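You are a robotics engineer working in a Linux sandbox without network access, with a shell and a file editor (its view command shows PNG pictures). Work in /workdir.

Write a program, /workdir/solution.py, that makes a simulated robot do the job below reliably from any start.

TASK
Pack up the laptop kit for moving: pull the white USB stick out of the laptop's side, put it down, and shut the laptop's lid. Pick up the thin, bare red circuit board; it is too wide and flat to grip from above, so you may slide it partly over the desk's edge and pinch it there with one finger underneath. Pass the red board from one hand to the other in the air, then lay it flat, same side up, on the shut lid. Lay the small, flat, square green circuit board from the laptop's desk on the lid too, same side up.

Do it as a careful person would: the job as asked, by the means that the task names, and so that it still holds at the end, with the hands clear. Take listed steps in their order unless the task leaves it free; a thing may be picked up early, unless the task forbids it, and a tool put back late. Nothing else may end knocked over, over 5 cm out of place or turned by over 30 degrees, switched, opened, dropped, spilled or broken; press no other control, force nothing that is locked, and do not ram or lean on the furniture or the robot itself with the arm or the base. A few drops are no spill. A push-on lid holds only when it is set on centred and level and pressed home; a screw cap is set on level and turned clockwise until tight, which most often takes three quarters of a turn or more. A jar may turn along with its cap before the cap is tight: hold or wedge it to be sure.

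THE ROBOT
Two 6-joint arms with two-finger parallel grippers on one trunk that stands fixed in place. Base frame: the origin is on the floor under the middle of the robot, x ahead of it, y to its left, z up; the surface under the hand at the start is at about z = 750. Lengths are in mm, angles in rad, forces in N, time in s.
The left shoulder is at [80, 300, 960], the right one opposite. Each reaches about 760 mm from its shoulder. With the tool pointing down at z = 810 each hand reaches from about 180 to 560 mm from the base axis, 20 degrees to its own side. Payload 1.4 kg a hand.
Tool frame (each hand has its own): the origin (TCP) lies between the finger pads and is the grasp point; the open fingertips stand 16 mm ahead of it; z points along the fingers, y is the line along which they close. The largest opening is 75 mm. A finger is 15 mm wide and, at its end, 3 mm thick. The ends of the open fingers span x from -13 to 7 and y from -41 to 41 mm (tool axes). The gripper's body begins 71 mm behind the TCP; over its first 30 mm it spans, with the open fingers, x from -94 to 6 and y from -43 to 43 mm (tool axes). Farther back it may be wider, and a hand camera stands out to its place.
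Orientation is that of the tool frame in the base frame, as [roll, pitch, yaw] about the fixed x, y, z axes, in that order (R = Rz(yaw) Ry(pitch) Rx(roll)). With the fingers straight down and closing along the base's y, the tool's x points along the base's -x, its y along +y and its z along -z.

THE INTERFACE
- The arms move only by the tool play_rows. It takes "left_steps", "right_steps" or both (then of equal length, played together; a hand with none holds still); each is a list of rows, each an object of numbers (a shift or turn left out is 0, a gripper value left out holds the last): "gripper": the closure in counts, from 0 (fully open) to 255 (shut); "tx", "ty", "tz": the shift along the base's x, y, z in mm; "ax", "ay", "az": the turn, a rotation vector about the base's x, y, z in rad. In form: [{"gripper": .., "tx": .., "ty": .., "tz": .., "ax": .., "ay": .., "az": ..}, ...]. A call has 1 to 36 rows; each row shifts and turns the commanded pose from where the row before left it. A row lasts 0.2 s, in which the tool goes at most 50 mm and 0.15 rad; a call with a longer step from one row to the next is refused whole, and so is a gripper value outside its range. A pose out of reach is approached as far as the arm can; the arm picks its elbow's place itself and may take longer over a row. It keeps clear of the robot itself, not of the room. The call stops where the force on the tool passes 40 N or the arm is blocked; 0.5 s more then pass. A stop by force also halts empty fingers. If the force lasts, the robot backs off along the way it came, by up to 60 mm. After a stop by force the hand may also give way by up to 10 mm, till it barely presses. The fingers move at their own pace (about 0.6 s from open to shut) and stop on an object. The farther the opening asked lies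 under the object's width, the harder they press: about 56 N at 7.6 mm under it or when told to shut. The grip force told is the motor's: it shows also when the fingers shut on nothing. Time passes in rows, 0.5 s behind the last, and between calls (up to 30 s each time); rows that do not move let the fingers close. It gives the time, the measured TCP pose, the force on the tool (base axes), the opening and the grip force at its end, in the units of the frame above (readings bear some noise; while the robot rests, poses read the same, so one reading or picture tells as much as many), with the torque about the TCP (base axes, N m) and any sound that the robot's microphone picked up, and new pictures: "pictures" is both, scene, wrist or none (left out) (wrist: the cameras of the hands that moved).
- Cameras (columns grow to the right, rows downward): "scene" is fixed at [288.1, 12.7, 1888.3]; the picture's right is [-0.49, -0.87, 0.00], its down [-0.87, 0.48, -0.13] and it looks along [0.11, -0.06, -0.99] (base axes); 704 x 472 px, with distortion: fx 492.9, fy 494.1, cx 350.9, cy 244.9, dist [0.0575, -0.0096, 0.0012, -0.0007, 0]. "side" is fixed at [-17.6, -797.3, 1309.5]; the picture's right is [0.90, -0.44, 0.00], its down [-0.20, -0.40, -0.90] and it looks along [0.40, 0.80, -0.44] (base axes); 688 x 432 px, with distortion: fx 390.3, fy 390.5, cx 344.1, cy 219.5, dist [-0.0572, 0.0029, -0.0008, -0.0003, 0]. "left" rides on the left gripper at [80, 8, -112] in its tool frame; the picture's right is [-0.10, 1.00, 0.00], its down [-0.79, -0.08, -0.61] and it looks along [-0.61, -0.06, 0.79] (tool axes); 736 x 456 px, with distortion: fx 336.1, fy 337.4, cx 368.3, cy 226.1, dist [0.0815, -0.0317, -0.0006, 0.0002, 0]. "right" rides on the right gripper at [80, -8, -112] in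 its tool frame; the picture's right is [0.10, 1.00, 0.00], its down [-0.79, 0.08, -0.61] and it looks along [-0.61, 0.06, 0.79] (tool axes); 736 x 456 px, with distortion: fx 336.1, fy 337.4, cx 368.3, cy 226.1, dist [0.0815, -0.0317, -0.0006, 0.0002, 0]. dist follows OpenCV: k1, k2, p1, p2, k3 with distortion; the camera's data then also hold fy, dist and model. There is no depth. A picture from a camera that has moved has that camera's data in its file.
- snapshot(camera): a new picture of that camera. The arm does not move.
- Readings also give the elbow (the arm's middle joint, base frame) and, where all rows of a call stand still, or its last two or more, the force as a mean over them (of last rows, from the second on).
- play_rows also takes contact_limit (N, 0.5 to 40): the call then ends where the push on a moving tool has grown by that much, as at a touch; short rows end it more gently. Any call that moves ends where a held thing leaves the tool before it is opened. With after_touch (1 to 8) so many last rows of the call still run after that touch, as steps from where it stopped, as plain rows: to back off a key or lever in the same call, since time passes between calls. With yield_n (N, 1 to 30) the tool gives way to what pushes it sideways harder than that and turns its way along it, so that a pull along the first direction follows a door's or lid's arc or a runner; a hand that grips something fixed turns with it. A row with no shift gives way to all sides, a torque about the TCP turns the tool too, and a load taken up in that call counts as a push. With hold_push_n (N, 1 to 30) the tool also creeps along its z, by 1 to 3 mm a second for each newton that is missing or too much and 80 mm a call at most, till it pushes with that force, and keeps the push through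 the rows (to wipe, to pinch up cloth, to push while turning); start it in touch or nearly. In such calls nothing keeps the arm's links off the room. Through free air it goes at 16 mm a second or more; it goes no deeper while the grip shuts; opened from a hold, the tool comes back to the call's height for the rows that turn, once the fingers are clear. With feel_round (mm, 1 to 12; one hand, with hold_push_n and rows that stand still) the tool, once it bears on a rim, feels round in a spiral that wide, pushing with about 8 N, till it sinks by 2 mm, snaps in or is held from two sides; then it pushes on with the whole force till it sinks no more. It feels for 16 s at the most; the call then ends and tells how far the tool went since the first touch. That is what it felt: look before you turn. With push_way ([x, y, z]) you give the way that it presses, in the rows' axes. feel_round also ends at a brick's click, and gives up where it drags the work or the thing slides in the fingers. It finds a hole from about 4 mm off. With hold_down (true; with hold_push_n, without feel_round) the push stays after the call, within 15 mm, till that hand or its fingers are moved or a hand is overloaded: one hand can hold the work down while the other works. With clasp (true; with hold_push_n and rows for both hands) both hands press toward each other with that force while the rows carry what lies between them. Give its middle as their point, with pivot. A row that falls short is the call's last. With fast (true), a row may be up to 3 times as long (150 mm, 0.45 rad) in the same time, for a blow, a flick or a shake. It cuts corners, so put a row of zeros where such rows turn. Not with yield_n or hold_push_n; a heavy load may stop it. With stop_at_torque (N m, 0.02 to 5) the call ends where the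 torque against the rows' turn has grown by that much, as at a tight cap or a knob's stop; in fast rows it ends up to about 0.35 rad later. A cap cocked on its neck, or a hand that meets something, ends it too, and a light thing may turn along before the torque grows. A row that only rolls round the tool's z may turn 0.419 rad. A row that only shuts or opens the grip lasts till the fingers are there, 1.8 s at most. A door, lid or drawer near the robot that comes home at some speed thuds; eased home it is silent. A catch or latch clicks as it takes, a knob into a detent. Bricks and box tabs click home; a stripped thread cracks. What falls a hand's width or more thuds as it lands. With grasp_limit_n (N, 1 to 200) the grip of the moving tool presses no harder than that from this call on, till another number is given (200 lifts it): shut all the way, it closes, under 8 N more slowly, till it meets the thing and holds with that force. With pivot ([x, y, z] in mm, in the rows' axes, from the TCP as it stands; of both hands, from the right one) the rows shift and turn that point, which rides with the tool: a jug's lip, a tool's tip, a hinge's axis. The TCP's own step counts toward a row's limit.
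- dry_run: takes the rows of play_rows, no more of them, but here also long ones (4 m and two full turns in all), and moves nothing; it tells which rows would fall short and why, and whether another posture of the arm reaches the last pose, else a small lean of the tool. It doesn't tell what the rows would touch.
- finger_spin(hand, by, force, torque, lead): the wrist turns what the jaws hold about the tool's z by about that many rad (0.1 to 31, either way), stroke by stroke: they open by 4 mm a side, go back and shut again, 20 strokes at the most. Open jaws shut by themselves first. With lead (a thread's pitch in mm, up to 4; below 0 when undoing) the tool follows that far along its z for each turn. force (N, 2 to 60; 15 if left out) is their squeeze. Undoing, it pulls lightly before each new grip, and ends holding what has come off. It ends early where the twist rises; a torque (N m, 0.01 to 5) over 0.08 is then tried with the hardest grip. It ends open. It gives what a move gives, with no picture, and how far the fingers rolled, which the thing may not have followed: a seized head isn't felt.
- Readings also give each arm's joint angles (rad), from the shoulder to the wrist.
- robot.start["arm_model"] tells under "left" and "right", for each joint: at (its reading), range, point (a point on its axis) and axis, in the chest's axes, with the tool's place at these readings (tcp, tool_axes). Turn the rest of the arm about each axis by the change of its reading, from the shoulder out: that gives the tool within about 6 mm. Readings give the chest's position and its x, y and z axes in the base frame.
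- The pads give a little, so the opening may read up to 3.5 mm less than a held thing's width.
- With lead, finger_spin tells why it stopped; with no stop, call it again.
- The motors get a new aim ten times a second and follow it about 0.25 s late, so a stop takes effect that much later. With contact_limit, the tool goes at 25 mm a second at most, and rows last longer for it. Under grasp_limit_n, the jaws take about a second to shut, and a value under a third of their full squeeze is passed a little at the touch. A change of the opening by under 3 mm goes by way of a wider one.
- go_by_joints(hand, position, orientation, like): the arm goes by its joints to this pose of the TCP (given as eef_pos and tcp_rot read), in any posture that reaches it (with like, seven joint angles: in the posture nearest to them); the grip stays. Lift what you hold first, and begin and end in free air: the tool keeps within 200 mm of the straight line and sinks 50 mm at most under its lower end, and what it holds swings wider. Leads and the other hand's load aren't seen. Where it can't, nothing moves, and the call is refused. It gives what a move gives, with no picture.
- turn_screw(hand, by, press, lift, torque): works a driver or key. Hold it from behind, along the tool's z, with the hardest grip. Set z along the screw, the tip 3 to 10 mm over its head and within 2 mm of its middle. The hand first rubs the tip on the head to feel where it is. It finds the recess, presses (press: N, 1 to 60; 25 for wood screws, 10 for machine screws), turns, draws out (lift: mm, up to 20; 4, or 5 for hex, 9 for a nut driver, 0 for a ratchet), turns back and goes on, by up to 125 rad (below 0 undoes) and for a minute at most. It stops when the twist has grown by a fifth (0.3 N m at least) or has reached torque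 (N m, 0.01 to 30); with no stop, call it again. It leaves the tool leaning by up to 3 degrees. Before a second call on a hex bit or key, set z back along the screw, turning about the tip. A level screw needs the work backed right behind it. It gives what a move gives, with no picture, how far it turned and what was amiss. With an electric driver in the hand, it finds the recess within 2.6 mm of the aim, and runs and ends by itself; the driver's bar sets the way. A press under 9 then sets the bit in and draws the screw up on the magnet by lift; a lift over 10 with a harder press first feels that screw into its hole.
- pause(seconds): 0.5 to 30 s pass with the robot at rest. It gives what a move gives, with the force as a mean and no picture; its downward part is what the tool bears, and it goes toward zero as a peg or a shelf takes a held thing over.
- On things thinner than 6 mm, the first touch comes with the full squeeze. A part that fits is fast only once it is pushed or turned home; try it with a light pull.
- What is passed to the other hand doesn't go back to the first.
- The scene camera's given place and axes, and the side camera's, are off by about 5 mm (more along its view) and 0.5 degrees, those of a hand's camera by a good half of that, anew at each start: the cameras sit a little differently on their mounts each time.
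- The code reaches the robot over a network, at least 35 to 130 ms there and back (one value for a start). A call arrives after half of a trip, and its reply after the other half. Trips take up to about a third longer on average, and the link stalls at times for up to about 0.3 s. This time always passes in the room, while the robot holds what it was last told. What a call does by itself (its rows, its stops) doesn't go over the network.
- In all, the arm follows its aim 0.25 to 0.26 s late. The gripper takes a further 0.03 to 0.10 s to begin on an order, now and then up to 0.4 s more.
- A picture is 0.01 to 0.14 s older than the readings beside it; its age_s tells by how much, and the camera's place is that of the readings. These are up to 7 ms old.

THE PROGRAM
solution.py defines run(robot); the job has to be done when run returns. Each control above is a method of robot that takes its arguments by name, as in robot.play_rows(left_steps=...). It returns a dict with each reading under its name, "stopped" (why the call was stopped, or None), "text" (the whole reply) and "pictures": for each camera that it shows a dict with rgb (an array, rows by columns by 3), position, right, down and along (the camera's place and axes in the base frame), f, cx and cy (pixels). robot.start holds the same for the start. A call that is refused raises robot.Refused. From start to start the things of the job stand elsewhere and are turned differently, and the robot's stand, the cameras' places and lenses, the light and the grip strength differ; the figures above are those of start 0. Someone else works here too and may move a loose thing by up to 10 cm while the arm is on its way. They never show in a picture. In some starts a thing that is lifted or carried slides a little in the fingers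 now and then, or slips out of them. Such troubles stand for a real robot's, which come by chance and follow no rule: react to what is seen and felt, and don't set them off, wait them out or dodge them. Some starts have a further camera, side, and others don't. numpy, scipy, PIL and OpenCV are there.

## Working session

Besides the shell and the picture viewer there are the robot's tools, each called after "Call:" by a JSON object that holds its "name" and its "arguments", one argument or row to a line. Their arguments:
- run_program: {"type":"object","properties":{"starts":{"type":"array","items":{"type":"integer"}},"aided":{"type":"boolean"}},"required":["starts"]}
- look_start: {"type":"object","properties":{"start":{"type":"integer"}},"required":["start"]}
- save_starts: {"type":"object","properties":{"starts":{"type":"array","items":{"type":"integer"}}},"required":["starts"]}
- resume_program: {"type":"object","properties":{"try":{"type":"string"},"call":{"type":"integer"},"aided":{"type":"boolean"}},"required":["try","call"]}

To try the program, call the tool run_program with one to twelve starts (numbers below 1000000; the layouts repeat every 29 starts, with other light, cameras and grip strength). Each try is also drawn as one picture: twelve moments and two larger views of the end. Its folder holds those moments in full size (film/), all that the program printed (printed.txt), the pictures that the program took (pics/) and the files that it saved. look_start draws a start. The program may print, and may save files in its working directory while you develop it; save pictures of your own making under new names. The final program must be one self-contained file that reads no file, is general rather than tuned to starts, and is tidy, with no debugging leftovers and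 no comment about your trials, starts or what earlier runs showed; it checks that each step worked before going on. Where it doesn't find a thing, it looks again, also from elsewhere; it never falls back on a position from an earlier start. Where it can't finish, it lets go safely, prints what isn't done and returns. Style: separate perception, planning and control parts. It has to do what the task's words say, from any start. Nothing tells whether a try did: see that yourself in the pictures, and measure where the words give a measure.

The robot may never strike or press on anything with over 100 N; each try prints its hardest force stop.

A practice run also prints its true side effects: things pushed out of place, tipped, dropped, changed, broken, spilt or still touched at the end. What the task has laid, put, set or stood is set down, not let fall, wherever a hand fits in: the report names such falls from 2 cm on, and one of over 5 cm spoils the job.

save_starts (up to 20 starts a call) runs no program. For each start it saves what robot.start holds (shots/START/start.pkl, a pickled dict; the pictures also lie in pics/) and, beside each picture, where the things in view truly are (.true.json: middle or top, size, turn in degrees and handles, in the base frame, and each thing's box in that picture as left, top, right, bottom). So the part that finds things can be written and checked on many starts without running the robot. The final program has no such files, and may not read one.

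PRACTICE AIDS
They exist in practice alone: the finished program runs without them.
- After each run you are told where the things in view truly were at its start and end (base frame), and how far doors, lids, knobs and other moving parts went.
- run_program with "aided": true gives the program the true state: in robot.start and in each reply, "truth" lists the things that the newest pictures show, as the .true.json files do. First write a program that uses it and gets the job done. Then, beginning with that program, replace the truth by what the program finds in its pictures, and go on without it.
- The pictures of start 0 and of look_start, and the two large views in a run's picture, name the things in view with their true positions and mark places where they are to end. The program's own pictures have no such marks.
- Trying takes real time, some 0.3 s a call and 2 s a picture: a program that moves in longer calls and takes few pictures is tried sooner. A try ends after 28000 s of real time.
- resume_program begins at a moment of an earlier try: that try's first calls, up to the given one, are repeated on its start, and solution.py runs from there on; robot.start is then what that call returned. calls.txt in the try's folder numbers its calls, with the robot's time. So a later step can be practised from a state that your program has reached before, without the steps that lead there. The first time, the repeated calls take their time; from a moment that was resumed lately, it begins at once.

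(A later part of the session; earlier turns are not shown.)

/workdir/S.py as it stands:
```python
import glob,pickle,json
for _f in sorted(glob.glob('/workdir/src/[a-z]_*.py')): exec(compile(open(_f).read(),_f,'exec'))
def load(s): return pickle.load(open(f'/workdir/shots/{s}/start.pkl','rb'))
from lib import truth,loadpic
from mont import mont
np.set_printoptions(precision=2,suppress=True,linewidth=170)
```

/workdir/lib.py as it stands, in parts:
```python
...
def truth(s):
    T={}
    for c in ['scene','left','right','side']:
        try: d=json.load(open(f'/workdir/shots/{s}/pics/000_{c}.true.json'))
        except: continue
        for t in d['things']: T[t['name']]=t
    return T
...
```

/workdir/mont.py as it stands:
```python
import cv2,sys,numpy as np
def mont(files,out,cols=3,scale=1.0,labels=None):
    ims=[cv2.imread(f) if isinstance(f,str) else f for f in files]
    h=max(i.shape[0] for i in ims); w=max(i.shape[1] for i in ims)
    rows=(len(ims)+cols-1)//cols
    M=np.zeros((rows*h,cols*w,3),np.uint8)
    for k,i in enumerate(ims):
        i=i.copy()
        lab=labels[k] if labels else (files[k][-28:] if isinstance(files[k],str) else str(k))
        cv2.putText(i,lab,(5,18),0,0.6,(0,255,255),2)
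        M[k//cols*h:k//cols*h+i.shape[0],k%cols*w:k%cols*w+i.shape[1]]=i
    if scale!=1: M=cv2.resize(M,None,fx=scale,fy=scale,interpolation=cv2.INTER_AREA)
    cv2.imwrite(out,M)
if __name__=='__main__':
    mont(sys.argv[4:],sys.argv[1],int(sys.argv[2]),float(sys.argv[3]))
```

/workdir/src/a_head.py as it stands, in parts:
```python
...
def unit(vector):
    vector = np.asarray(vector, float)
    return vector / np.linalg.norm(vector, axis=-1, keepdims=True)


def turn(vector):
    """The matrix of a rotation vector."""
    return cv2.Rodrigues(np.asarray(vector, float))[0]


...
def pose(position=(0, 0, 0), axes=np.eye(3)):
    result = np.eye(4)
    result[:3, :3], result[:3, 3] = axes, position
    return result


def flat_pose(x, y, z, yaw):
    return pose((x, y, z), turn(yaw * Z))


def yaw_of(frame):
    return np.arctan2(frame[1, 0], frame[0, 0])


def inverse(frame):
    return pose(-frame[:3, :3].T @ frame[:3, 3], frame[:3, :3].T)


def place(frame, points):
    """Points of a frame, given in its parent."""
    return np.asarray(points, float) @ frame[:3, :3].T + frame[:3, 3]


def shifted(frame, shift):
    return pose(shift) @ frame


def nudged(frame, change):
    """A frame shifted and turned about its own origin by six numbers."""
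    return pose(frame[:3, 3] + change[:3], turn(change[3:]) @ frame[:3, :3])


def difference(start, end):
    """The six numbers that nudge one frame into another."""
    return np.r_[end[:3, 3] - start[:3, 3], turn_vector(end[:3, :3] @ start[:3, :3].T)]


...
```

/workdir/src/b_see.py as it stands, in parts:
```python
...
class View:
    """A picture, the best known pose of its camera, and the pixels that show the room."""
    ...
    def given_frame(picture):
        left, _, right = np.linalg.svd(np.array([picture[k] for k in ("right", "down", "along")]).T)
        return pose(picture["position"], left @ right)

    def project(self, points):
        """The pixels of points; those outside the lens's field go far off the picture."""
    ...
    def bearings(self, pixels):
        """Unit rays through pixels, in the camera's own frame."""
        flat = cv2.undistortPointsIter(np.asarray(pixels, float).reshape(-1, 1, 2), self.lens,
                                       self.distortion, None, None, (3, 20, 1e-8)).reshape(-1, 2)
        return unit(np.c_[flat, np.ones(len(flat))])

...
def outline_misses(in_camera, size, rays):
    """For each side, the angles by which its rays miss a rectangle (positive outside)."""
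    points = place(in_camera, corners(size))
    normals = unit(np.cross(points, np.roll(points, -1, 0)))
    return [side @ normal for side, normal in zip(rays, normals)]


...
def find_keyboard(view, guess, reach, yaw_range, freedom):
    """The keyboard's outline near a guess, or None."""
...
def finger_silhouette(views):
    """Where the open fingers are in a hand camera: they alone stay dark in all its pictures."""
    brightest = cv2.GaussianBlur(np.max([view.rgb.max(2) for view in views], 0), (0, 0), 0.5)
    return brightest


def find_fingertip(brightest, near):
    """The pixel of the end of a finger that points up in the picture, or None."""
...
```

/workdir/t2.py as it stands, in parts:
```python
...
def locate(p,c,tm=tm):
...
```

```bash
cd /workdir; cat > src/c_arm.py <<'E'


# ======================================================================
# Arm model and its calibration
# ======================================================================

JOINTS = [0, 1, 3, 4, 5, 6]
LINK_MASSES = np.array([0.0, 1.47, 0.98, 0.47, 0.4, 0.6])
JOINT_GIVE = np.radians([0, 0.05, 0.1, 0.12, 0.05, 0])
JOINT_PLAY = np.radians([0, 0, 0, 0.14, 0.08, 0.1])
JOINT_NOISE = np.radians([0.2, 0.06, 0.06, 0.1, 0.1, 0.1])
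# How far the joints' zeros (6), the camera's mount (6) and the joints' give (3) may be off.
ERROR_SPREAD = np.r_[np.radians([1, 1.5, 1.5, 3, 3, 3]), [2.5] * 3, [0.005] * 3, [0.4] * 3]


class ArmModel:
    """An arm's kinematics, with the errors that lie between its readings and its true pose."""

    def __init__(self, start, side):
        model = start["arm_model"][side]
        chest = pose(start["chest position"], np.array(start["chest axes"], float).T)
        self.home = np.array(model["at"])[JOINTS]
        self.limits = np.array(model["range"])[JOINTS].T
        self.points = place(chest, np.array(model["point"])[JOINTS])
        self.axes = unit(np.array(model["axis"])[JOINTS] @ chest[:3, :3].T)
        left, _, right = np.linalg.svd(np.array(model["tool_axes"]).T)
        self.home_tool = chest @ pose(model["tcp"], left @ right)
        read = pose(start[side + "_eef_pos"],
                    Rotation.from_euler("xyz", start[side + "_tcp_rot"]).as_matrix())
        self.given_mount = inverse(read) @ View.given_frame(start["pictures"][side])
        p = self.points
        self.mass_centres = np.array([p[0], (p[1] + p[2]) / 2, (p[2] + p[3]) / 2, p[4],
                                      p[5] + 30 * Z, p[5] - 50 * Z])
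        self.errors = np.zeros(len(ERROR_SPREAD))

    def links(self, joints):
        """How each link has moved from its place at the home readings."""
        frame, frames = np.eye(4), []
        for point, axis, angle in zip(self.points, self.axes, joints - self.home):
            rotation = turn(axis * angle)
            frame = frame @ pose(point - rotation @ point, rotation)
            frames.append(frame)
        return np.array(frames)

    def hinges(self, links):
        """A point on each joint's axis, and that axis."""
        return (np.einsum("nij,nj->ni", links[:, :3, :3], self.points) + links[:, :3, 3],
                np.einsum("nij,nj->ni", links[:, :3, :3], self.axes))

    def gravity_torques(self, joints):
        links = self.links(joints)
        points, axes = self.hinges(links)
        centres = np.einsum("nij,nj->ni", links[:, :3, :3], self.mass_centres) + links[:, :3, 3]
        beyond = np.cumsum(LINK_MASSES[::-1])[::-1, None]
        levers = np.cumsum((LINK_MASSES[:, None] * centres)[::-1], 0)[::-1] - beyond * points
        return (np.cross(levers / 1000, -9.81 * Z) * axes).sum(1)

    def slip(self, torques):
        """True joint angles less their readings."""
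        give = JOINT_GIVE * (1 + np.r_[0, self.errors[12:], 0, 0])
        return self.errors[:6] + give * torques + JOINT_PLAY * np.tanh(torques / 0.05)

    def true_joints(self, readings):
        return readings + self.slip(self.gravity_torques(readings))

    def readings_for(self, joints):
        return joints - self.slip(self.gravity_torques(joints - self.errors[:6]))

    def tool(self, joints):
        return self.links(joints)[-1] @ self.home_tool

    def mount(self):
        return nudged(self.given_mount, self.errors[6:12])

    def solve(self, target, seed):
        """The joint angles near a seed that bring the tool to a pose, or None."""
        joints, weights = np.array(seed, float), np.array([1, 1, 1, 200, 200, 200.0])
        for _ in range(40):
            links = self.links(joints)
            tool = links[-1] @ self.home_tool
            miss = difference(tool, target) * weights
            if np.linalg.norm(miss) < 0.05:
                return joints
            points, axes = self.hinges(links)
            slopes = np.c_[np.cross(axes, tool[:3, 3] - points), axes].T * weights[:, None]
            step = np.linalg.solve(slopes.T @ slopes + 20 * np.eye(6), slopes.T @ miss)
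            joints = np.clip(joints + step * min(1, 0.5 / (abs(step).max() + 1e-9)),
                             *(self.limits + self.errors[:6]))
        return None


class Calibration:
    """Fits both arms' errors and the keyboard's place to what the hand cameras saw."""

    def __init__(self, models, keyboard):
        self.models, self.first_keyboard, self.keyboard = models, keyboard, keyboard
        self.sightings, self.fingertips = [], []
        self.values = np.zeros(len(models) * len(ERROR_SPREAD) + 4)

    def add_keyboard(self, side, readings, rays):
        """Keep a sighting, weighted for the noise of the pixels and the play of the joints."""
        model = self.models[side]
        joints = model.true_joints(readings)
        misses = self.keyboard_misses(model, joints, rays)
        shakes = [self.keyboard_misses(model, joints + shake, rays) - misses for shake in np.diag(JOINT_NOISE)]
        sides = np.repeat(np.arange(4), [len(side) for side in rays])
        spread = (0.0015 ** 2 * np.eye(len(misses)) + 0.001 ** 2 * (sides[:, None] == sides)
                  + np.transpose(shakes) @ shakes)
        self.sightings.append((model, readings, model.gravity_torques(readings), rays,
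                               np.linalg.inv(np.linalg.cholesky(spread))))

    def add_fingertip(self, side, point, ray):
        self.fingertips.append((self.models[side], point, ray))

    def keyboard_misses(self, model, joints, rays):
        camera = model.tool(joints) @ model.mount()
        return np.concatenate(outline_misses(inverse(camera) @ self.keyboard, KEYBOARD, rays))

    def apply(self, values):
        for model, errors in zip(self.models.values(), values[:-4].reshape(len(self.models), -1)):
            model.errors = errors * ERROR_SPREAD
        self.keyboard = nudged(self.first_keyboard, np.r_[values[-4:-1] * [12, 12, 4], 0, 0, values[-1] * 0.015])

    def misses(self, values):
        self.apply(values)
        parts = [values]
        for model, readings, torques, rays, weights in self.sightings:
            parts.append(weights @ self.keyboard_misses(model, readings + model.slip(torques), rays))
        for model, point, ray in self.fingertips:
            parts.append((unit(place(inverse(model.mount()), point)) - ray) / 0.0015)
        return np.concatenate(parts)

    def fit(self):
        self.values = least_squares(self.misses, self.values, loss="soft_l1", f_scale=3.0, max_nfev=12).x
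        self.apply(self.values)
E
cat > t8.py <<'E'
from S import *
import time,sys
D=pickle.load(open('calfit.pkl','rb'))
N=int(sys.argv[1])
for s in (0,2,8,17):
    st,log=pickle.load(open(f'runs/004_start{s}/cal.pkl','rb'));c=np.array(truth(s)['laptop']['centre'])
    models={k:ArmModel(st,k) for k in ('left','right')}
    o=find_keyboard(View(st['pictures']['scene']),flat_pose(470,0,772.5,0),(200,250),0.5,[20,20,1e-3,1e-3,1e-3,.1])
    cal=Calibration(models,o.frame);t0=time.time();tips={}
    hidden={}
    for side in models:
        V=[View(r['pictures'][side]) for sd,_,_,r in log if sd==side][:8]
        b=finger_silhouette(V);hidden[side]=cv2.dilate((b<70).astype(np.uint8),np.ones((9,9)))>0
        V[0].frame=models[side].mount()
        for sg in (-1,1):
            t=find_fingertip(b,V[0].project(FINGERTIP*[1,sg,1]));tips[side,sg]=V[0].bearings(t)[0]
    for side in models:
        n=0
        for sd,_,_,r in log:
            if sd!=side or n>=N: continue
            m=models[side];q=np.array(r[side+'_joint angles'])[JOINTS]
            v=View(r['pictures'][side],m.tool(m.true_joints(q))@m.mount(),hidden[side])
            o=find_keyboard(v,cal.keyboard,(60,60) if n<1 else (20,20),0.2 if n<1 else 0.05,[20,20,20,.1,.1,.1] if n<1 else [8,8,8,.03,.03,.03])
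            if o is None: print('none',end=' '); continue
            cal.add_keyboard(side,q,o.rays);n+=1
            if n<4: cal.fit()
    cal.fit()
    print(s,'kb',cal.keyboard[:3,3]-c,np.degrees(yaw_of(cal.keyboard)),time.time()-t0,'chi',np.sqrt(np.mean(cal.misses(cal.values)**2)))
    for side,m in models.items():
        d=np.array([difference(View.given_frame(e[2]),m.tool(m.true_joints(e[0]))@m.mount()) for e in D[s,side]])*[1,1,1,57.3,57.3,57.3]
        print('  ',side,'off',np.degrees(m.errors[:6]),m.errors[6:9],np.degrees(m.errors[9:12]),m.errors[12:]);print('       med',np.median(d,0),'mad',1.48*np.median(abs(d-np.median(d,0)),0))
        M=m.mount();A=[M[:3,:3]@tips[side,sg] for sg in (-1,1)];k=78/(A[1][1]/A[1][2]-A[0][1]/A[0][2]);print('       tips',[M[:3,3]+a/a[2]*k for a in A])
E
time python3 t8.py 24;python3 t8.py 7
```

```text
none 0 kb [10.91  7.6  15.1 ] 3.1238423321593807 8.049173831939697 chi 0.4187083520366057
   left off [ 0.   -0.88 -0.55 -0.52 -0.88  1.71] [-5.63  0.1   2.72] [-0.08  0.26 -0.03] [0.1  0.19 0.08]
       med [ 4.18 -5.48  3.96  0.17 -0.01 -0.26] mad [1.1  1.04 0.85 0.1  0.18 0.3 ]
       tips [array([  5.3 , -39.29,  15.45]), array([ 5.42, 38.71, 15.45])]
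   right off [-0.23 -1.2  -0.15 -0.18  0.82 -0.94] [-2.94  4.11  1.69] [ 0.08  0.2  -0.11] [0.27 0.16 0.17]
       med [ 2.37 -4.6   3.71  0.09 -0.13 -0.34] mad [1.35 1.21 0.68 0.17 0.2  0.11]
       tips [array([  5.71, -38.42,  14.75]), array([ 5.95, 39.58, 14.75])]
none 2 kb [ 4.39  2.14 11.56] 2.069984830073818 7.835448980331421 chi 0.44644055304303115
   left off [ 1.44 -0.61 -0.1  -1.02  0.75 -0.2 ] [-0.5   0.68  3.06] [ 0.3  -0.3  -0.02] [0.05 0.23 0.24]
       med [ 1.36 -6.12  0.66 -0.    0.08 -1.36] mad [2.04 1.58 0.92 0.26 0.21 0.21]
       tips [array([  5.86, -39.54,  14.7 ]), array([ 6.25, 38.46, 14.7 ])]
   right off [-1.5  -0.88  0.21  1.89 -0.17 -1.4 ] [4.96 1.74 3.13] [ 0.4   0.01 -0.07] [-0.03  0.42  0.32]
       med [-7.47 -6.83  0.12  0.13  0.01 -1.37] mad [4.05 2.11 1.06 0.37 0.23 0.16]
       tips [array([  5.89, -38.03,  17.77]), array([ 6.11, 39.97, 17.77])]
none none 8 kb [18.76 33.84 10.87] 6.0123915835722395 8.282627820968628 chi 1.7671596915904537
   left off [-3.02  2.71 -2.58  1.32  2.15 -1.59] [ 6.84  3.   -4.81] [-0.12 -0.54 -0.06] [-2.52  0.69  0.55]
       med [ 6.79 20.89 -0.01 -0.2   0.01  2.25] mad [3.46 5.11 2.92 0.71 0.58 0.2 ]
       tips [array([ 10.08, -36.85,  12.53]), array([10.63, 41.15, 12.53])]
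   right off [ 2.39 -0.92 -0.12 -6.86  0.17  1.96] [ 1.48 -0.46 -5.74] [-0.11  0.09  0.03] [0.84 0.37 0.39]
       med [18.98 12.82 -2.23  0.01 -0.33  2.51] mad [4.78 2.7  0.99 0.15 0.23 0.2 ]
       tips [array([  5.45, -39.02,  13.92]), array([ 5.01, 38.98, 13.92])]
none none 17 kb [17.72  5.7   9.95] 2.255964016435589 7.981400728225708 chi 1.4241253419544866
   left off [ 1.1  -0.5  -0.44 -3.32  1.33  0.46] [ 2.98  0.68 -3.52] [-0.28 -0.26 -0.02] [-0.28  0.45  0.44]
       med [11.93 -4.52 -0.14  0.13 -0.14 -1.13] mad [1.61 0.94 1.22 0.2  0.25 0.28]
       tips [array([  5.8 , -39.39,  14.87]), array([ 5.74, 38.61, 14.87])]
   right off [-1.55 -1.7   1.05 -2.2  -1.24  0.49] [-1.81  1.9  -5.53] [ 0.6  -0.28 -0.05] [0.45 0.08 0.17]
       med [ 6.85 -4.72  0.8  -0.    0.19 -1.16] mad [3.6  1.27 1.02 0.13 0.41 0.22]
       tips [array([  6.68, -37.63,  14.79]), array([ 6.63, 40.37, 14.79])]
0 kb [ 8.57  6.89 12.8 ] 2.9992669056849492 3.033933401107788 chi 0.4396035239091271
   left off [ 0.63 -1.39  0.82 -1.43 -0.65  2.15] [-6.9  -0.03  3.56] [-0.2   0.16 -0.03] [ 0.43 -0.03 -0.07]
       med [ 1.08 -8.64  0.14  0.19 -0.23 -0.38] mad [1.45 1.49 0.6  0.24 0.22 0.35]
       tips [array([  3.85, -39.14,  16.21]), array([ 3.88, 38.86, 16.21])]
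   right off [-0.2  -1.2   0.87 -0.88  0.93 -0.8 ] [-1.68  4.54 -0.36] [-0.02  0.17 -0.12] [-0.08  0.04 -0.01]
       med [-0.42 -5.45  2.12  0.06 -0.06 -0.42] mad [1.67 1.16 1.14 0.18 0.15 0.12]
       tips [array([  6.95, -37.75,  12.66]), array([ 7.12, 40.25, 12.66])]
none 2 kb [ 4.7   3.23 12.92] 2.5291478309891553 2.923074245452881 chi 0.3975282452722407
   left off [ 1.52 -1.01 -0.   -0.77  1.01  0.27] [0.82 1.   1.89] [ 0.31 -0.21 -0.03] [ 0.38 -0.01 -0.01]
       med [-0.91 -5.75  2.91 -0.   -0.01 -0.95] mad [1.83 1.59 1.46 0.32 0.26 0.25]
       tips [array([  7.37, -39.23,  13.65]), array([ 7.78, 38.77, 13.65])]
   right off [-1.26 -0.76 -0.01  2.13  0.14 -1.66] [4.2  1.41 2.55] [ 0.09  0.27 -0.06] [-0.1   0.04 -0.01]
       med [-6.32 -6.54  2.14  0.01  0.   -0.92] mad [2.47 2.05 0.67 0.37 0.22 0.15]
       tips [array([  5.86, -37.61,  17.47]), array([ 5.8 , 40.39, 17.47])]
none 8 kb [20.96 18.98 20.41] 4.9708960982413775 3.2292091846466064 chi 1.1664811104277628
   left off [-2.86  5.97 -7.03  3.21  1.38 -2.73] [ 13.48  11.35 -12.43] [ 1.54 -0.67 -0.14] [-3.4   0.14  0.04]
       med [15.08 22.18  9.78 -1.37  1.11  0.64] mad [11.36 12.37  3.91  1.19  1.67  0.79]
       tips [array([ 15.86, -32.45,   4.13]), array([17.86, 45.55,  4.13])]
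   right off [ 0.93 -2.49  0.09 -4.65 -0.2   1.45] [ 1.52 -1.95 -6.1 ] [-0.15  0.09  0.06] [ 0.19 -0.31 -0.17]
       med [18.57  1.66  9.56  0.15 -0.3   1.57] mad [4.77 2.73 3.48 0.31 0.22 0.18]
       tips [array([  5.51, -40.45,  13.53]), array([ 4.99, 37.55, 13.53])]
17 kb [20.29  6.39  4.76] 2.2128406943310197 3.1439664363861084 chi 2.158656760652566
   left off [ 0.97 -1.16  1.29 -4.66  1.22  0.16] [ 2.32 -2.24  0.41] [-0.45 -0.35  0.06] [-0.38  0.14  0.08]
       med [11.06 -5.31 -7.07 -0.05 -0.7  -1.27] mad [2.42 2.61 1.86 0.29 0.4  0.38]
       tips [array([  5.07, -41.99,  18.74]), array([ 4.75, 36.01, 18.74])]
   right off [-1.74 -0.92  1.04 -2.85 -1.11  0.25] [-0.17  0.76 -3.14] [ 0.35 -0.4  -0.02] [0.24 0.03 0.13]
       med [ 8.5  -5.54 -5.75  0.07  0.06 -1.23] mad [3.56 1.2  0.79 0.12 0.24 0.12]
       tips [array([  8.16, -38.17,  16.96]), array([ 7.89, 39.83, 16.96])]
real	0m33.181s
user	0m41.995s
sys	0m0.624s
```

```bash
cd /workdir; cat > t9.py <<'E'
from S import *
import t2,lib
st,log=pickle.load(open(f'runs/004_start8/cal.pkl','rb'));c=truth(8)['laptop']['centre']
D=pickle.load(open('calfit.pkl','rb'));side='right'
m=ArmModel(st,side);m.errors[:]=np.r_[np.radians([0.3,-0.92,-0.12,-6.86,0.17,1.96]),[1.48,-0.46,-5.74],0,0,0,0,0,0]
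out=[]
for sd,pc,Rc,r in log:
    if sd!=side: continue
    q=np.array(r[side+'_joint angles'])[JOINTS];p=r['pictures'][side];F=m.tool(m.true_joints(q))@m.mount()
    g=dict(p);g['position']=F[:3,3]-[15,0,0];g['right'],g['down'],g['along']=F[:3,:3].T
    L=t2.locate(g,c)
    if L is None or len(L[1])<40: continue
    L[0].pop('rgb');p=dict(p);p.pop('rgb');out.append((q,p,L[0],L[1],L[2],pc,Rc))
D[8,'right']=out;print(len(out));pickle.dump(D,open('calfit.pkl','wb'))
import t3;t3.D=D;t3.fit((8,'right'),[1]*7)
E
python3 t9.py
cat > t10.py <<'E'
from S import *
D=pickle.load(open('calfit.pkl','rb'))
names='off mount base links lag'.split()
for (s,side),E in D.items():
    st,log=pickle.load(open(f'runs/004_start{s}/cal.pkl','rb'));m=ArmModel(st,side)
    V=[View(r['pictures'][side]) for sd,_,_,r in log if sd==side];b=finger_silhouette(V);V[0].frame=m.mount();FT=np.array([5.8,39,15.2])
    tips=[(FT*[1,sg,1],V[0].bearings(find_fingertip(b,V[0].project(FT*[1,sg,1])))[0]) for sg in (-1,1)]
    G=[m.gravity_torques(e[0]) for e in E];Q=[m.solve(pose(e[5],e[6]),e[0])-e[0] for e in E]
    CAM=[View(dict(e[1],rgb=np.zeros((2,2,3)))) for e in E]
    for use in ([1,0,0],[0,1,0],[0,0,1]):
        sig=np.r_[ERROR_SPREAD,[10*use[0]+1e-6]*3,[10*use[1]+1e-6]*4,[.5,.1,.1,.1,.2,.1],[10*use[2]+1e-6]*3]
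        def cam(x,i):
            q=E[i][0]+m.slip(G[i])+x[22:28]*Q[i];L=m.links(q);T=L[-1]@m.home_tool
            T=shifted(T,x[15:18]+L[1][:3,:3]@[x[18],0,x[19]]+L[2][:3,:3]@[x[20],0,x[21]]+T[:3,:3]@x[28:31]);return T@m.mount()
        def f(z):
            x=z*sig;m.errors=x[:15];o=[z]
            for i,e in enumerate(E):
                CAM[i].frame=cam(x,i);o.append((CAM[i].project(e[3][::6])-e[4][::6]).ravel()/2)
            for p,r in tips:o.append((unit(place(inverse(m.mount()),p))-r)/.0015)
            return np.concatenate(o)
        r=least_squares(f,np.zeros(len(sig)),max_nfev=8);x=r.x*sig;m.errors=x[:15]
        err=np.array([(cam(x,i)@inverse(m.mount()))[:3,3]-m.tool(E[i][0])[:3,3] for i in range(len(E))])
        print(s,side,use,'cost %.0f'%r.cost,'off',np.degrees(x[:6]),'give',x[12:15],'geo',x[15:18] if use[0] else x[18:22] if use[1] else x[28:31],*(['tcp err',err.mean(0),err.std(0)] if use[0] else []))
E
python3 t10.py
```

```text
23
(8, 'right') [1, 1, 1, 1, 1, 1, 1] px 2.27 dp [4.56 3.36 4.96] dr [0.44 0.78 0.44]
   off [  0.35 -21.39  10.89  -7.02  -0.07   2.59] cam [-0.02 -3.34 -1.1 ] [-0.31 -0.06  0.19]
    sag [-0.    1.9  -0.97 -0.36 -0.04 -0.  ]
    play [-0.   -0.59  0.3  -0.24 -0.01 -0.12]
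    lag [-0.6   0.85 -0.3   0.27 -0.32  1.34]
    scale [  2.12 -22.4    1.06  -1.66  -1.82  -0.61]
    base [-3.9   2.42  0.52  0.   -0.    0.  ]
0 left [1, 0, 0] cost 48 off [-0.25 -0.31 -0.08 -1.06 -1.25  1.71] give [-0.23 -0.07  0.04] geo [-2.45  4.72 -1.03] tcp err [-2.8   1.74 -2.71] [1.01 0.69 1.9 ]
0 left [0, 1, 0] cost 83 off [-0.55 -0.18 -0.2  -0.9  -1.15  1.54] give [-0.18 -0.11  0.04] geo [-1.46 -1.34 -1.97 -0.01]
0 left [0, 0, 1] cost 80 off [-0.56 -0.5   0.28 -0.78 -1.16  1.75] give [ 0.42 -0.31 -0.51] geo [ 0.92  0.84 -2.47]
0 right [1, 0, 0] cost 37 off [ 0.12 -0.55 -0.09 -0.45  0.51 -1.04] give [0.13 0.25 0.37] geo [ 1.04  2.45 -0.38] tcp err [-0.11  0.59 -3.18] [0.82 0.74 0.87]
0 right [0, 1, 0] cost 43 off [ 0.26 -0.37 -0.18 -0.55  0.47 -0.91] give [0.3  0.31 0.22] geo [-0.16  1.74  1.64  0.26]
0 right [0, 0, 1] cost 47 off [ 0.26 -0.21 -0.38 -0.55  0.46 -0.98] give [-0.32  0.37  0.5 ] geo [ 0.75  0.01 -0.64]
2 left [1, 0, 0] cost 65 off [ 0.21 -0.26  0.07 -0.91  0.11  0.37] give [0.2  0.08 0.44] geo [1.77 2.7  2.38] tcp err [ 0.47  1.78 -1.77] [0.54 0.72 0.83]
2 left [0, 1, 0] cost 74 off [-0.1  -0.37 -0.23 -0.6   0.18  0.22] give [0.72 0.02 0.35] geo [-0.85  1.64  1.    0.51]
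2 left [0, 0, 1] cost 69 off [-0.09 -0.4  -0.2  -0.47  0.21  0.17] give [ 0.39 -0.11  0.28] geo [ 1.01 -0.35 -2.34]
2 right [1, 0, 0] cost 70 off [-0.   -0.32 -0.12  2.44 -0.5  -1.22] give [0.19 0.02 0.06] geo [14.04 -0.24 -1.87] tcp err [ 2.47 -3.43 -5.65] [1.62 3.37 2.51]
2 right [0, 1, 0] cost 198 off [-0.76  0.23  0.18  1.85 -0.52 -1.48] give [ 0.54 -0.21 -0.19] geo [5.07 6.68 5.87 1.56]
2 right [0, 0, 1] cost 304 off [-0.78  1.44 -2.28  2.44 -0.55 -1.78] give [-1.6   0.48  1.22] geo [0.62 0.16 0.76]
8 left [1, 0, 0] cost 67 off [ 0.52 -0.42 -0.11  1.53  2.07 -0.29] give [0.22 0.68 0.51] geo [10.92 -2.15  1.1 ] tcp err [ 2.39  2.89 -3.16] [2.45 2.85 3.96]
8 left [0, 1, 0] cost 241 off [ 0.23 -0.02 -0.14  1.02  2.02 -0.52] give [0.29 0.82 0.87] geo [3.63 6.12 4.92 2.72]
8 left [0, 0, 1] cost 284 off [ 0.41  0.55 -2.26  1.94  2.2  -0.41] give [-1.39  1.34  2.24] geo [2.8  0.35 2.64]
8 right [1, 0, 0] cost 1750 off [  1.53  -4.07   7.24 -11.72  -0.03   2.44] give [-2.29  0.8   3.19] geo [-4.15 -4.16  3.49] tcp err [-5.99  8.4   2.19] [ 5.59  4.11 10.23]
8 right [0, 1, 0] cost 1485 off [ 1.26 -3.54 -0.5  -6.48 -0.29  2.34] give [2.84 2.3  0.72] geo [-30.2    7.54  13.94 -15.86]
8 right [0, 0, 1] cost 1589 off [  1.66  -4.54   7.82 -11.45   0.19   3.06] give [-0.97  0.07  1.55] geo [-3.57 -1.86 -9.17]
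17 left [1, 0, 0] cost 49 off [ 0.24 -0.73 -0.15 -3.08  1.08  0.8 ] give [0.17 0.27 0.16] geo [-10.12   0.97  -0.  ] tcp err [-1.91 -2.19  0.68] [1.22 2.52 2.96]
17 left [0, 1, 0] cost 111 off [ 0.66 -0.62 -0.41 -3.11  0.97  1.  ] give [-0.03  0.02  0.01] geo [-4.88 -1.49 -7.12 -2.45]
17 left [0, 0, 1] cost 129 off [ 0.52 -2.49  2.46 -3.82  0.79  0.96] give [ 1.84 -0.4  -1.06] geo [ 0.21 -0.37 -4.76]
17 right [1, 0, 0] cost 51 off [-0.32 -0.61  1.01 -3.07 -1.45  0.49] give [0.07 0.37 0.54] geo [-3.27 -1.67  5.1 ] tcp err [-1.71  1.02  0.54] [1.73 1.09 2.23]
17 right [0, 1, 0] cost 64 off [-0.25 -0.65 -0.25 -2.13 -1.43  0.47] give [0.5  0.21 0.61] geo [-4.19  0.78 -2.52 -2.28]
17 right [0, 0, 1] cost 59 off [-0.2  -1.66  1.4  -2.6  -1.37  0.61] give [1.09 0.11 0.01] geo [ 0.46 -0.12 -3.27]
```

```bash
cd /workdir; cat > t11.py <<'E'
from S import *
D=pickle.load(open('calfit.pkl','rb'))
st,log=pickle.load(open(f'runs/004_start8/cal.pkl','rb'));side='right';m=ArmModel(st,side);E=D[8,side]
m.errors[6:9]=[1.5,-.5,-5]
for e in E:
    T=View.given_frame(e[2])@inverse(m.mount());qc=m.solve(pose(e[5],e[6]),e[0])
    d=difference(m.tool(e[0]),T)
    print(len(e[3]),e[1]['age_s'],'dpos',d[:3],'drot',np.degrees(d[3:]),'q',e[0],'lag',np.degrees(qc-e[0]))
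print(open('runs/004_start8/calls.txt').read()[-300:])
E
python3 t11.py
```

```text
79 0.043 dpos [-5.99 12.4   0.4 ] drot [ 3.12 -5.33 -2.17] q [0.49 0.54 1.59 0.97 1.6  0.76] lag [-0.15  0.59 -0.35 -0.42  0.48  0.34]
82 0.049 dpos [-6.36  8.4   2.03] drot [ 2.13 -5.04 -1.98] q [0.43 0.54 1.7  0.92 1.16 1.49] lag [-0.14  0.33  0.23 -0.15 -0.4   0.3 ]
67 0.044 dpos [-13.08   7.91  19.86] drot [ 3.46 -4.66 -1.29] q [0.4  0.1  1.92 0.4  1.39 1.51] lag [-0.13  0.02  0.44  0.69  0.2   0.21]
105 0.043 dpos [-6.29  0.6   8.47] drot [ 1.21 -4.47 -1.45] q [ 0.14  0.1   2.15  0.52  0.94 -1.08] lag [-0.2  -0.14  0.28  0.62 -0.51 -0.22]
127 0.022 dpos [-10.48   5.73  14.62] drot [ 3.9  -4.   -1.41] q [ 0.49 -0.14  2.1   0.52  1.39 -1.02] lag [ 0.02 -0.09 -0.54  0.73  0.29  0.52]
127 0.02 dpos [-6.65 10.94  4.68] drot [ 3.61 -5.17 -1.88] q [0.46 0.14 1.88 0.84 1.64 0.24] lag [-0.22  0.48 -0.39  0.06  0.36  0.24]
144 0.049 dpos [-10.1   12.09   7.78] drot [ 3.71 -4.3  -2.01] q [0.6  0.47 1.42 0.88 1.41 0.8 ] lag [-0.08  0.57 -0.59 -0.55 -0.57  0.34]
126 0.048 dpos [-11.07   6.88  15.94] drot [ 3.11 -4.3  -1.61] q [0.43 0.24 2.19 0.14 1.19 1.49] lag [-0.16 -0.54  0.48  0.03 -0.57  0.01]
152 0.023 dpos [-14.8   16.38   1.46] drot [ 5.86 -3.76 -1.81] q [0.87 0.4  1.4  1.07 2.08 0.13] lag [ 0.02  0.73 -0.81  0.66  0.42  0.03]
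75 0.028 dpos [-7.16  1.98  8.12] drot [ 0.83 -4.63 -1.88] q [0.12 0.47 1.42 0.98 0.99 0.82] lag [ 0.    0.59  0.1  -0.02 -0.4   0.06]
85 0.044 dpos [-12.49  14.4    2.2 ] drot [ 3.95 -3.51 -2.15] q [ 0.77  0.48  1.48  1.01  1.38 -0.54] lag [-0.12  0.78  0.19  0.85  0.28 -0.21]
71 0.022 dpos [-5.68  6.1  11.39] drot [ 1.51 -4.98 -2.13] q [0.31 0.48 1.6  0.79 1.24 1.84] lag [-0.11 -0.65  0.18 -0.17 -0.59 -0.06]
95 0.038 dpos [-11.37   9.95  11.87] drot [ 3.99 -4.29 -1.66] q [ 0.51  0.29  1.55  0.7   1.51 -0.05] lag [ 0.1  -0.54 -0.75  0.04  0.4  -0.24]
80 0.049 dpos [-5.98 10.39  4.22] drot [ 2.64 -5.11 -2.32] q [0.53 0.5  1.22 1.38 1.35 1.94] lag [ 0.23  0.74 -0.73  0.49 -0.54  0.24]
147 0.045 dpos [ 9.88 21.39 34.91] drot [  6.76 -10.67  -2.23] q [0.55 1.13 0.56 1.36 1.19 0.31] lag [ 0.16 -1.83  0.71 -1.15 -0.45 -0.3 ]
49 0.029 dpos [-6.89  7.93 12.07] drot [ 2.86 -5.33 -1.7 ] q [0.32 0.07 1.93 0.67 1.45 0.98] lag [-0.12 -0.13 -0.98  0.92  0.24  0.4 ]
42 0.041 dpos [-7.96 11.04 12.71] drot [ 4.26 -5.03 -1.85] q [0.59 0.44 1.71 0.65 1.72 1.92] lag [ 0.14  0.5  -0.26  0.12  0.36  0.4 ]
77 0.026 dpos [-14.36   6.62  22.26] drot [ 4.14 -4.5  -1.18] q [ 0.48 -0.15  2.22  0.27  1.51  1.82] lag [-0.13 -0.4   0.49  0.43 -0.27 -0.37]
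103 0.025 dpos [-14.98  14.62   7.17] drot [ 5.2  -3.59 -1.55] q [0.77 0.54 1.32 0.76 1.75 0.12] lag [ 0.01  0.58 -0.37 -0.25  0.24 -0.07]
123 0.024 dpos [-4.29  3.17  3.96] drot [ 1.58 -4.78 -1.7 ] q [ 0.26 -0.05  1.93  1.09  1.11 -0.88] lag [-0.1  -0.45  0.32  0.45 -0.52 -0.23]
152 0.029 dpos [-6.41  5.38  6.71] drot [ 2.41 -4.71 -2.  ] q [0.3  0.12 1.77 0.87 1.24 0.21] lag [ 0.08  0.51 -0.38 -0.52  0.23  0.21]
140 0.051 dpos [-9.99  8.8   9.19] drot [ 4.15 -4.04 -1.72] q [ 0.56  0.33  1.8   0.53  1.53 -0.64] lag [ 0.07  0.55  0.26 -0.45  0.57 -0.14]
106 0.04 dpos [-6.31  2.84  5.56] drot [ 1.74 -4.44 -1.82] q [ 0.27  0.48  1.72  0.65  1.05 -0.58] lag [ 0.04  0.56 -0.3  -0.01 -0.42  0.1 ]
.8 s play_rows
88 91.0 s go_by_joints
89 91.8 s play_rows
90 93.2 s go_by_joints
91 94.0 s play_rows
92 95.2 s go_by_joints
93 96.0 s play_rows
94 97.2 s go_by_joints
95 98.0 s play_rows
96 99.1 s go_by_joints
97 99.8 s play_rows
98 100.9 s go_by_joints
99 101.6 s play_rows
100 102.7 s go_by_joints
```

```bash
cd /workdir; cat > t10.py <<'E'
from S import *
D=pickle.load(open('calfit.pkl','rb'))
for (s,side),E in D.items():
    if (s,side) not in [(2,'right'),(8,'left'),(8,'right'),(17,'left')]: continue
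    E=[e for e in E if e[0][2]>0.8]
    st,log=pickle.load(open(f'runs/004_start{s}/cal.pkl','rb'));m=ArmModel(st,side)
    V=[View(r['pictures'][side]) for sd,_,_,r in log if sd==side];b=finger_silhouette(V);V[0].frame=m.mount();FT=np.array([5.8,39,15.2])
    tips=[(FT*[1,sg,1],V[0].bearings(find_fingertip(b,V[0].project(FT*[1,sg,1])))[0]) for sg in (-1,1)]
    G=[m.gravity_torques(e[0]) for e in E];Q=[m.solve(pose(e[5],e[6]),e[0])-e[0] for e in E]
    CAM=[View(dict(e[1],rgb=np.zeros((2,2,3)))) for e in E]
    for use in ([0],[1],[0,1],[0,2,3],[0,4,5,6],[0,1,2,3,4,5,6]):
        sig=np.r_[ERROR_SPREAD,[.5,.1,.1,.1,.2,.1],[15]*(3*len(use))];sig[3]*=2
        def cam(x,i):
            q=E[i][0]+m.slip(G[i])+x[15:21]*Q[i];L=m.links(q);T=L[-1]@m.home_tool;L=[np.eye(4)]+list(L)
            T=shifted(T,sum(L[u][:3,:3]@x[21+3*k:24+3*k] for k,u in enumerate(use)));return T@m.mount()
        def f(z):
            x=z*sig;m.errors=x[:15];o=[z]
            for i,e in enumerate(E):
                CAM[i].frame=cam(x,i);o.append((CAM[i].project(e[3][::6])-e[4][::6]).ravel()/2)
            for p,r in tips:o.append((unit(place(inverse(m.mount()),p))-r)/.0015)
            return np.concatenate(o)
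        r=least_squares(f,np.zeros(len(sig)),max_nfev=8);x=r.x*sig;m.errors=x[:15]
        print(s,side,use,'cost %.0f'%r.cost,'off',np.degrees(x[:6]),'give',x[12:15],'geo',np.round(x[21:]).astype(int))
        if use==[0]:
            print('      err at home',(m.tool(m.true_joints(m.home))[:3,3]+x[21:24]-m.tool(m.home)[:3,3]), 'w/o sag',m.tool(m.home+x[:6])[:3,3]+x[21:24]-m.tool(m.home)[:3,3])
E
python3 t10.py
```

```text
2 right [0] cost 70 off [ 0.   -0.34 -0.11  2.45 -0.5  -1.22] give [0.2  0.02 0.06] geo [14  0 -2]
      err at home [ 0.89  0.36 -1.94] w/o sag [4.89 0.33 2.27]
2 right [1] cost 243 off [-0.71  0.88  0.05  1.76 -0.56 -1.64] give [-0.32 -0.04  0.44] geo [10  0 11]
2 right [0, 1] cost 69 off [ 0.   -0.2  -0.23  2.41 -0.43 -1.26] give [0.06 0.08 0.11] geo [15 -1 -1 -1  1 -1]
2 right [0, 2, 3] cost 69 off [-0.01 -0.02  0.05  1.97 -0.42 -1.28] give [ 0.19 -0.02  0.07] geo [14 -1 -2 -1  1  1  0  1  2]
2 right [0, 4, 5, 6] cost 61 off [ 0.03 -0.31 -0.06  2.43 -0.33 -1.28] give [ 0.25 -0.05  0.01] geo [15  0 -1  0  0 -1  0  1  1 -1  0  1]
2 right [0, 1, 2, 3, 4, 5, 6] cost 59 off [ 0.02  0.03  0.04  1.95 -0.28 -1.28] give [ 0.09 -0.03  0.03] geo [15  0 -1 -2  0 -1  0  0  2  0  0  2  0  0 -2  0  1  2 -1  0  2]
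8 left [0] cost 66 off [ 0.52 -0.42 -0.11  1.53  2.07 -0.29] give [0.22 0.68 0.51] geo [11 -2  1]
      err at home [-0.04  1.17 -0.39] w/o sag [5.6  1.08 5.05]
8 left [1] cost 269 off [ 0.38  0.89 -0.41  0.62  1.95 -0.42] give [-0.73  1.4   1.68] geo [ 7  1 12]
8 left [0, 1] cost 62 off [ 0.54  0.02 -0.56  1.55  2.19 -0.32] give [-0.2   0.75  0.53] geo [12 -2  0 -3 -1  0]
8 left [0, 2, 3] cost 61 off [ 0.52 -0.03  0.    1.04  2.22 -0.33] give [-0.13  0.64  0.57] geo [12 -2  0  0 -1  0 -2 -1  2]
8 left [0, 4, 5, 6] cost 57 off [ 0.5  -0.12 -0.2   1.55  2.17 -0.24] give [0.1  0.33 0.18] geo [11 -2  1 -1 -1  1 -1  0  1 -1  0  1]
8 left [0, 1, 2, 3, 4, 5, 6] cost 51 off [ 0.5   0.08  0.03  1.21  2.24 -0.25] give [-0.33  0.18  0.19] geo [12 -2 -1  0 -1 -1  1 -1  0 -3 -1  2 -1 -1  1 -1  0  1 -1  1  1]
8 right [0] cost 39 off [ 0.32 -0.44 -0.68 -6.21 -0.26  2.66] give [-0.03  0.4   0.37] geo [-25  -6   1]
      err at home [ 1.   -1.72 -2.06] w/o sag [ 5.89 -1.7   3.19]
8 right [1] cost 416 off [ 1.01 -2.86  0.04 -6.08 -0.17  2.71] give [ 0.96  1.09 -0.26] geo [-16   2 -17]
8 right [0, 1] cost 36 off [ 0.32 -0.84 -0.23 -6.28 -0.17  2.63] give [0.18 0.33 0.29] geo [-24  -8   0   1   2   0]
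8 right [0, 2, 3] cost 37 off [ 0.32 -0.48 -0.45 -6.46 -0.16  2.64] give [0.06 0.4  0.31] geo [-24  -8   1  -1   1   1   0   1   1]
8 right [0, 4, 5, 6] cost 33 off [ 0.41 -0.43 -0.68 -6.16 -0.04  2.65] give [-0.09  0.13  0.04] geo [-23  -8  -1  -1   1   1  -1   2   1   0   0   1]
8 right [0, 1, 2, 3, 4, 5, 6] cost 32 off [ 0.42 -0.42 -0.41 -6.37 -0.05  2.66] give [ 0.03 -0.01 -0.  ] geo [-23  -8   0   2   0   0   0   0   1  -1   0   0  -1   0   1  -1   1   1   0   0   1]
17 left [0] cost 48 off [ 0.24 -0.72 -0.14 -3.1   1.08  0.8 ] give [0.17 0.28 0.16] geo [-10   1   0]
      err at home [-0.06  2.01 -2.43] w/o sag [4.58 1.95 2.6 ]
17 left [1] cost 113 off [ 0.46 -1.41 -0.05 -3.08  1.32  0.87] give [ 0.33  0.28 -0.09] geo [-10  -4  -6]
17 left [0, 1] cost 48 off [ 0.23 -0.69 -0.17 -3.08  1.03  0.8 ] give [0.16 0.26 0.15] geo [-10   1   0   0   1   0]
17 left [0, 2, 3] cost 47 off [ 0.24 -0.33 -0.26 -3.38  1.02  0.81] give [0.09 0.34 0.24] geo [-11   0   1  -2   1   0   0   1   1]
17 left [0, 4, 5, 6] cost 38 off [ 0.3  -0.43 -0.23 -3.24  1.17  0.92] give [ 0.15  0.01 -0.01] geo [-10   0   0  -1   2  -1  -1  -1   2   0   0   2]
17 left [0, 1, 2, 3, 4, 5, 6] cost 38 off [ 0.3  -0.27 -0.24 -3.4   1.18  0.91] give [0.08 0.   0.  ] geo [-9  0  0  0  0  0 -1  0  0  0  0  1 -1  0 -1 -1 -1  2  0  0  2]
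```

```bash
cd /workdir; cat > t10.py <<'E'
from S import *
D=pickle.load(open('calfit.pkl','rb'))
print(load(8)['arm_model']['right']['point'])
for (s,side),E in D.items():
    if (s,side) not in [(2,'right'),(8,'left'),(8,'right'),(17,'left')]: continue
    st,log=pickle.load(open(f'runs/004_start{s}/cal.pkl','rb'));m=ArmModel(st,side)
    V=[View(r['pictures'][side]) for sd,_,_,r in log if sd==side];b=finger_silhouette(V);V[0].frame=m.mount();FT=np.array([5.8,39,15.2])
    tips=[(FT*[1,sg,1],V[0].bearings(find_fingertip(b,V[0].project(FT*[1,sg,1])))[0]) for sg in (-1,1)]
    G=[m.gravity_torques(e[0]) for e in E];Q=[m.solve(pose(e[5],e[6]),e[0])-e[0] for e in E]
    CAM=[View(dict(e[1],rgb=np.zeros((2,2,3)))) for e in E]
    for mode in (0,1,2):
        sig=np.r_[ERROR_SPREAD,[.5,.1,.1,.1,.2,.1],[15]*3];sig[3]*=2
        def cam(x,i):
            q=E[i][0]+m.slip(G[i])+x[15:21]*Q[i]
            if mode==0: return shifted(m.tool(q),x[21:24])@m.mount()
            L=m.links(q if mode==1 else E[i][0]);T=L[-1]@m.home_tool;P,A=m.hinges(L);J=np.c_[np.cross(A,T[:3,3]-P),A].T
            return m.tool(q+np.linalg.solve(J,np.r_[x[21:24],0,0,0]))@m.mount()
        def f(z):
            x=z*sig;m.errors=x[:15];o=[z]
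            for i,e in enumerate(E):
                if e[0][2]<.8: continue
                CAM[i].frame=cam(x,i);o.append((CAM[i].project(e[3][::6])-e[4][::6]).ravel()/2)
            for p,r in tips:o.append((unit(place(inverse(m.mount()),p))-r)/.0015)
            return np.concatenate(o)
        r=least_squares(f,np.zeros(len(sig)),max_nfev=8);x=r.x*sig;m.errors=x[:15]
        print(s,side,mode,'cost %.0f'%r.cost,'off',np.degrees(x[:6]),'give',x[12:15],'geo',np.round(x[21:]).astype(int))
        for i,e in enumerate(E):
            if e[0][2]<1.1: print('     ',e[0],difference(cam(x,i),View.given_frame(e[2]))*[1,1,1,57,57,57], np.degrees(m.solve(View.given_frame(e[2])@inverse(m.mount()),e[0])-e[0]))
E
python3 t10.py
```

```text
[[60.0, -300.0, -40.9], [80.0, -300.1, 0.0], [80.0, -300.1, 0.0], [198.3, -300.8, 236.0], [441.9, -302.2, 170.6], [482.2, -302.5, 97.0], [443.1, -302.0, 61.3]]
2 right 0 cost 70 off [ 0.   -0.34 -0.11  2.45 -0.5  -1.22] give [0.2  0.02 0.06] geo [14  0 -2]
      [0.92 0.72 1.06 1.31 2.03 0.24] [-3.71  2.56 -3.4  -0.5  -0.78 -0.09] [-0.63  2.5  -2.2   2.57  0.29 -1.98]
      [0.37 0.81 1.08 1.18 1.18 0.12] [-3.74  1.48 -0.03 -0.37 -0.82 -0.27] [-0.45  2.88 -4.14  3.95  0.27 -1.29]
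2 right 1 cost 72 off [-0.03 -0.32 -0.13  2.41 -0.54 -1.23] give [0.07 0.07 0.1 ] geo [14  0 -2]
      [0.92 0.72 1.06 1.31 2.03 0.24] [-3.77  2.84 -3.33 -0.58 -0.77 -0.09] [-0.63  2.45 -2.14  2.54  0.29 -1.96]
      [0.37 0.81 1.08 1.18 1.18 0.12] [-3.19  1.86  0.27 -0.43 -0.74 -0.28] [-0.45  2.84 -4.07  3.92  0.27 -1.27]
2 right 2 cost 73 off [-0.01 -0.43 -0.02  2.41 -0.5  -1.23] give [0.2  0.08 0.11] geo [15  0 -2]
      [0.92 0.72 1.06 1.31 2.03 0.24] [-4.1   2.93 -3.52 -0.57 -0.83 -0.11] [-0.63  2.48 -2.18  2.57  0.29 -1.96]
      [0.37 0.81 1.08 1.18 1.18 0.12] [-3.46  1.84  0.03 -0.42 -0.8  -0.28] [-0.45  2.87 -4.12  3.95  0.27 -1.28]
8 left 0 cost 66 off [ 0.52 -0.42 -0.11  1.53  2.07 -0.29] give [0.22 0.68 0.51] geo [11 -2  1]
      [0.75 0.88 0.98 1.3  2.4  0.4 ] [-2.62  0.52 -3.59 -0.14 -0.84 -0.02] [-0.02  1.83 -1.96  1.53  2.44 -1.02]
      [0.39 0.6  1.08 1.4  1.55 1.91] [-4.47  0.68 -0.62 -0.06 -0.7  -0.11] [ 0.48  1.72 -1.87  2.11  2.32 -0.55]
      [ 0.59  0.79  1.01  1.23  1.61 -0.54] [-3.08 -0.61 -0.17  0.22 -0.58  0.1 ] [ 0.34  2.6  -3.59  3.36  2.52 -0.44]
8 left 1 cost 64 off [ 0.54 -0.39 -0.05  1.45  2.06 -0.29] give [0.1  0.67 0.48] geo [11 -2  1]
      [0.75 0.88 0.98 1.3  2.4  0.4 ] [-2.32  0.15 -3.46 -0.08 -0.78  0.  ] [-0.03  1.84 -1.98  1.54  2.43 -1.02]
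      [0.39 0.6  1.08 1.4  1.55 1.91] [-4.12  0.49 -0.41 -0.04 -0.65 -0.11] [ 0.48  1.71 -1.85  2.09  2.31 -0.56]
      [ 0.59  0.79  1.01  1.23  1.61 -0.54] [-2.66 -1.02  0.05  0.28 -0.52  0.11] [ 0.35  2.62 -3.61  3.37  2.53 -0.44]
8 left 2 cost 65 off [ 0.54 -0.47  0.05  1.42  2.11 -0.3 ] give [0.21 0.69 0.51] geo [11 -2  2]
      [0.75 0.88 0.98 1.3  2.4  0.4 ] [-2.47  0.39 -3.57 -0.12 -0.82 -0.01] [-0.03  1.9  -2.06  1.61  2.44 -1.01]
      [0.39 0.6  1.08 1.4  1.55 1.91] [-4.31  0.9  -0.36 -0.11 -0.67 -0.12] [ 0.46  1.73 -1.88  2.1   2.29 -0.6 ]
      [ 0.59  0.79  1.01  1.23  1.61 -0.54] [-2.94 -0.75 -0.08  0.24 -0.58  0.1 ] [ 0.36  2.62 -3.61  3.37  2.55 -0.45]
8 right 0 cost 39 off [ 0.32 -0.44 -0.68 -6.21 -0.26  2.66] give [-0.03  0.4   0.37] geo [-25  -6   1]
      [0.55 1.13 0.56 1.36 1.19 0.31] [ 6.25  6.38 20.96  3.69 -6.82 -0.3 ] [  1.33 -14.67  20.15 -19.58   0.8    3.95]
8 right 1 cost 44 off [ 0.35 -0.28 -0.73 -6.37 -0.35  2.66] give [-0.31  0.49  0.45] geo [-24  -7   1]
      [0.55 1.13 0.56 1.36 1.19 0.31] [22.33 17.24 27.03  3.53 -6.66 -0.37] [  1.32 -14.65  20.13 -19.55   0.78   3.96]
8 right 2 cost 39 off [ 0.36 -0.51 -0.35 -6.38 -0.26  2.65] give [-0.1   0.41  0.4 ] geo [-23  -6   3]
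      [0.55 1.13 0.56 1.36 1.19 0.31] [19.01 15.09 24.83  3.64 -6.86 -0.34] [  1.32 -14.58  20.   -19.46   0.79   3.93]
17 left 0 cost 48 off [ 0.24 -0.72 -0.14 -3.1   1.08  0.8 ] give [0.17 0.28 0.16] geo [-10   1   0]
      [ 0.74  0.77  1.06  1.22  1.62 -0.4 ] [-1.56 -0.8   1.01  0.39 -0.31  0.19] [ 1.29 -2.45  4.44 -4.35  1.69  1.92]
      [0.84 0.79 1.1  1.4  1.92 0.23] [-1.89 -1.03 -1.74  0.16 -0.46 -0.02] [ 1.45 -2.17  4.32 -4.7   1.31  2.12]
17 left 1 cost 48 off [ 0.25 -0.7  -0.14 -3.14  1.07  0.8 ] give [0.12 0.29 0.18] geo [-10   1   0]
      [ 0.74  0.77  1.06  1.22  1.62 -0.4 ] [-1.39 -1.04  1.11  0.43 -0.29  0.2 ] [ 1.29 -2.44  4.43 -4.34  1.69  1.92]
      [0.84 0.79 1.1  1.4  1.92 0.23] [-1.78 -1.25 -1.68  0.19 -0.44 -0.01] [ 1.45 -2.16  4.31 -4.69  1.31  2.12]
17 left 2 cost 48 off [ 0.25 -0.69 -0.09 -3.15  1.08  0.81] give [0.14 0.29 0.19] geo [-10   1   1]
      [ 0.74  0.77  1.06  1.22  1.62 -0.4 ] [-1.54 -1.04  0.96  0.41 -0.33  0.2 ] [ 1.29 -2.44  4.43 -4.34  1.68  1.92]
      [0.84 0.79 1.1  1.4  1.92 0.23] [-1.94 -1.28 -1.85  0.18 -0.49 -0.  ] [ 1.45 -2.16  4.31 -4.69  1.31  2.12]
```

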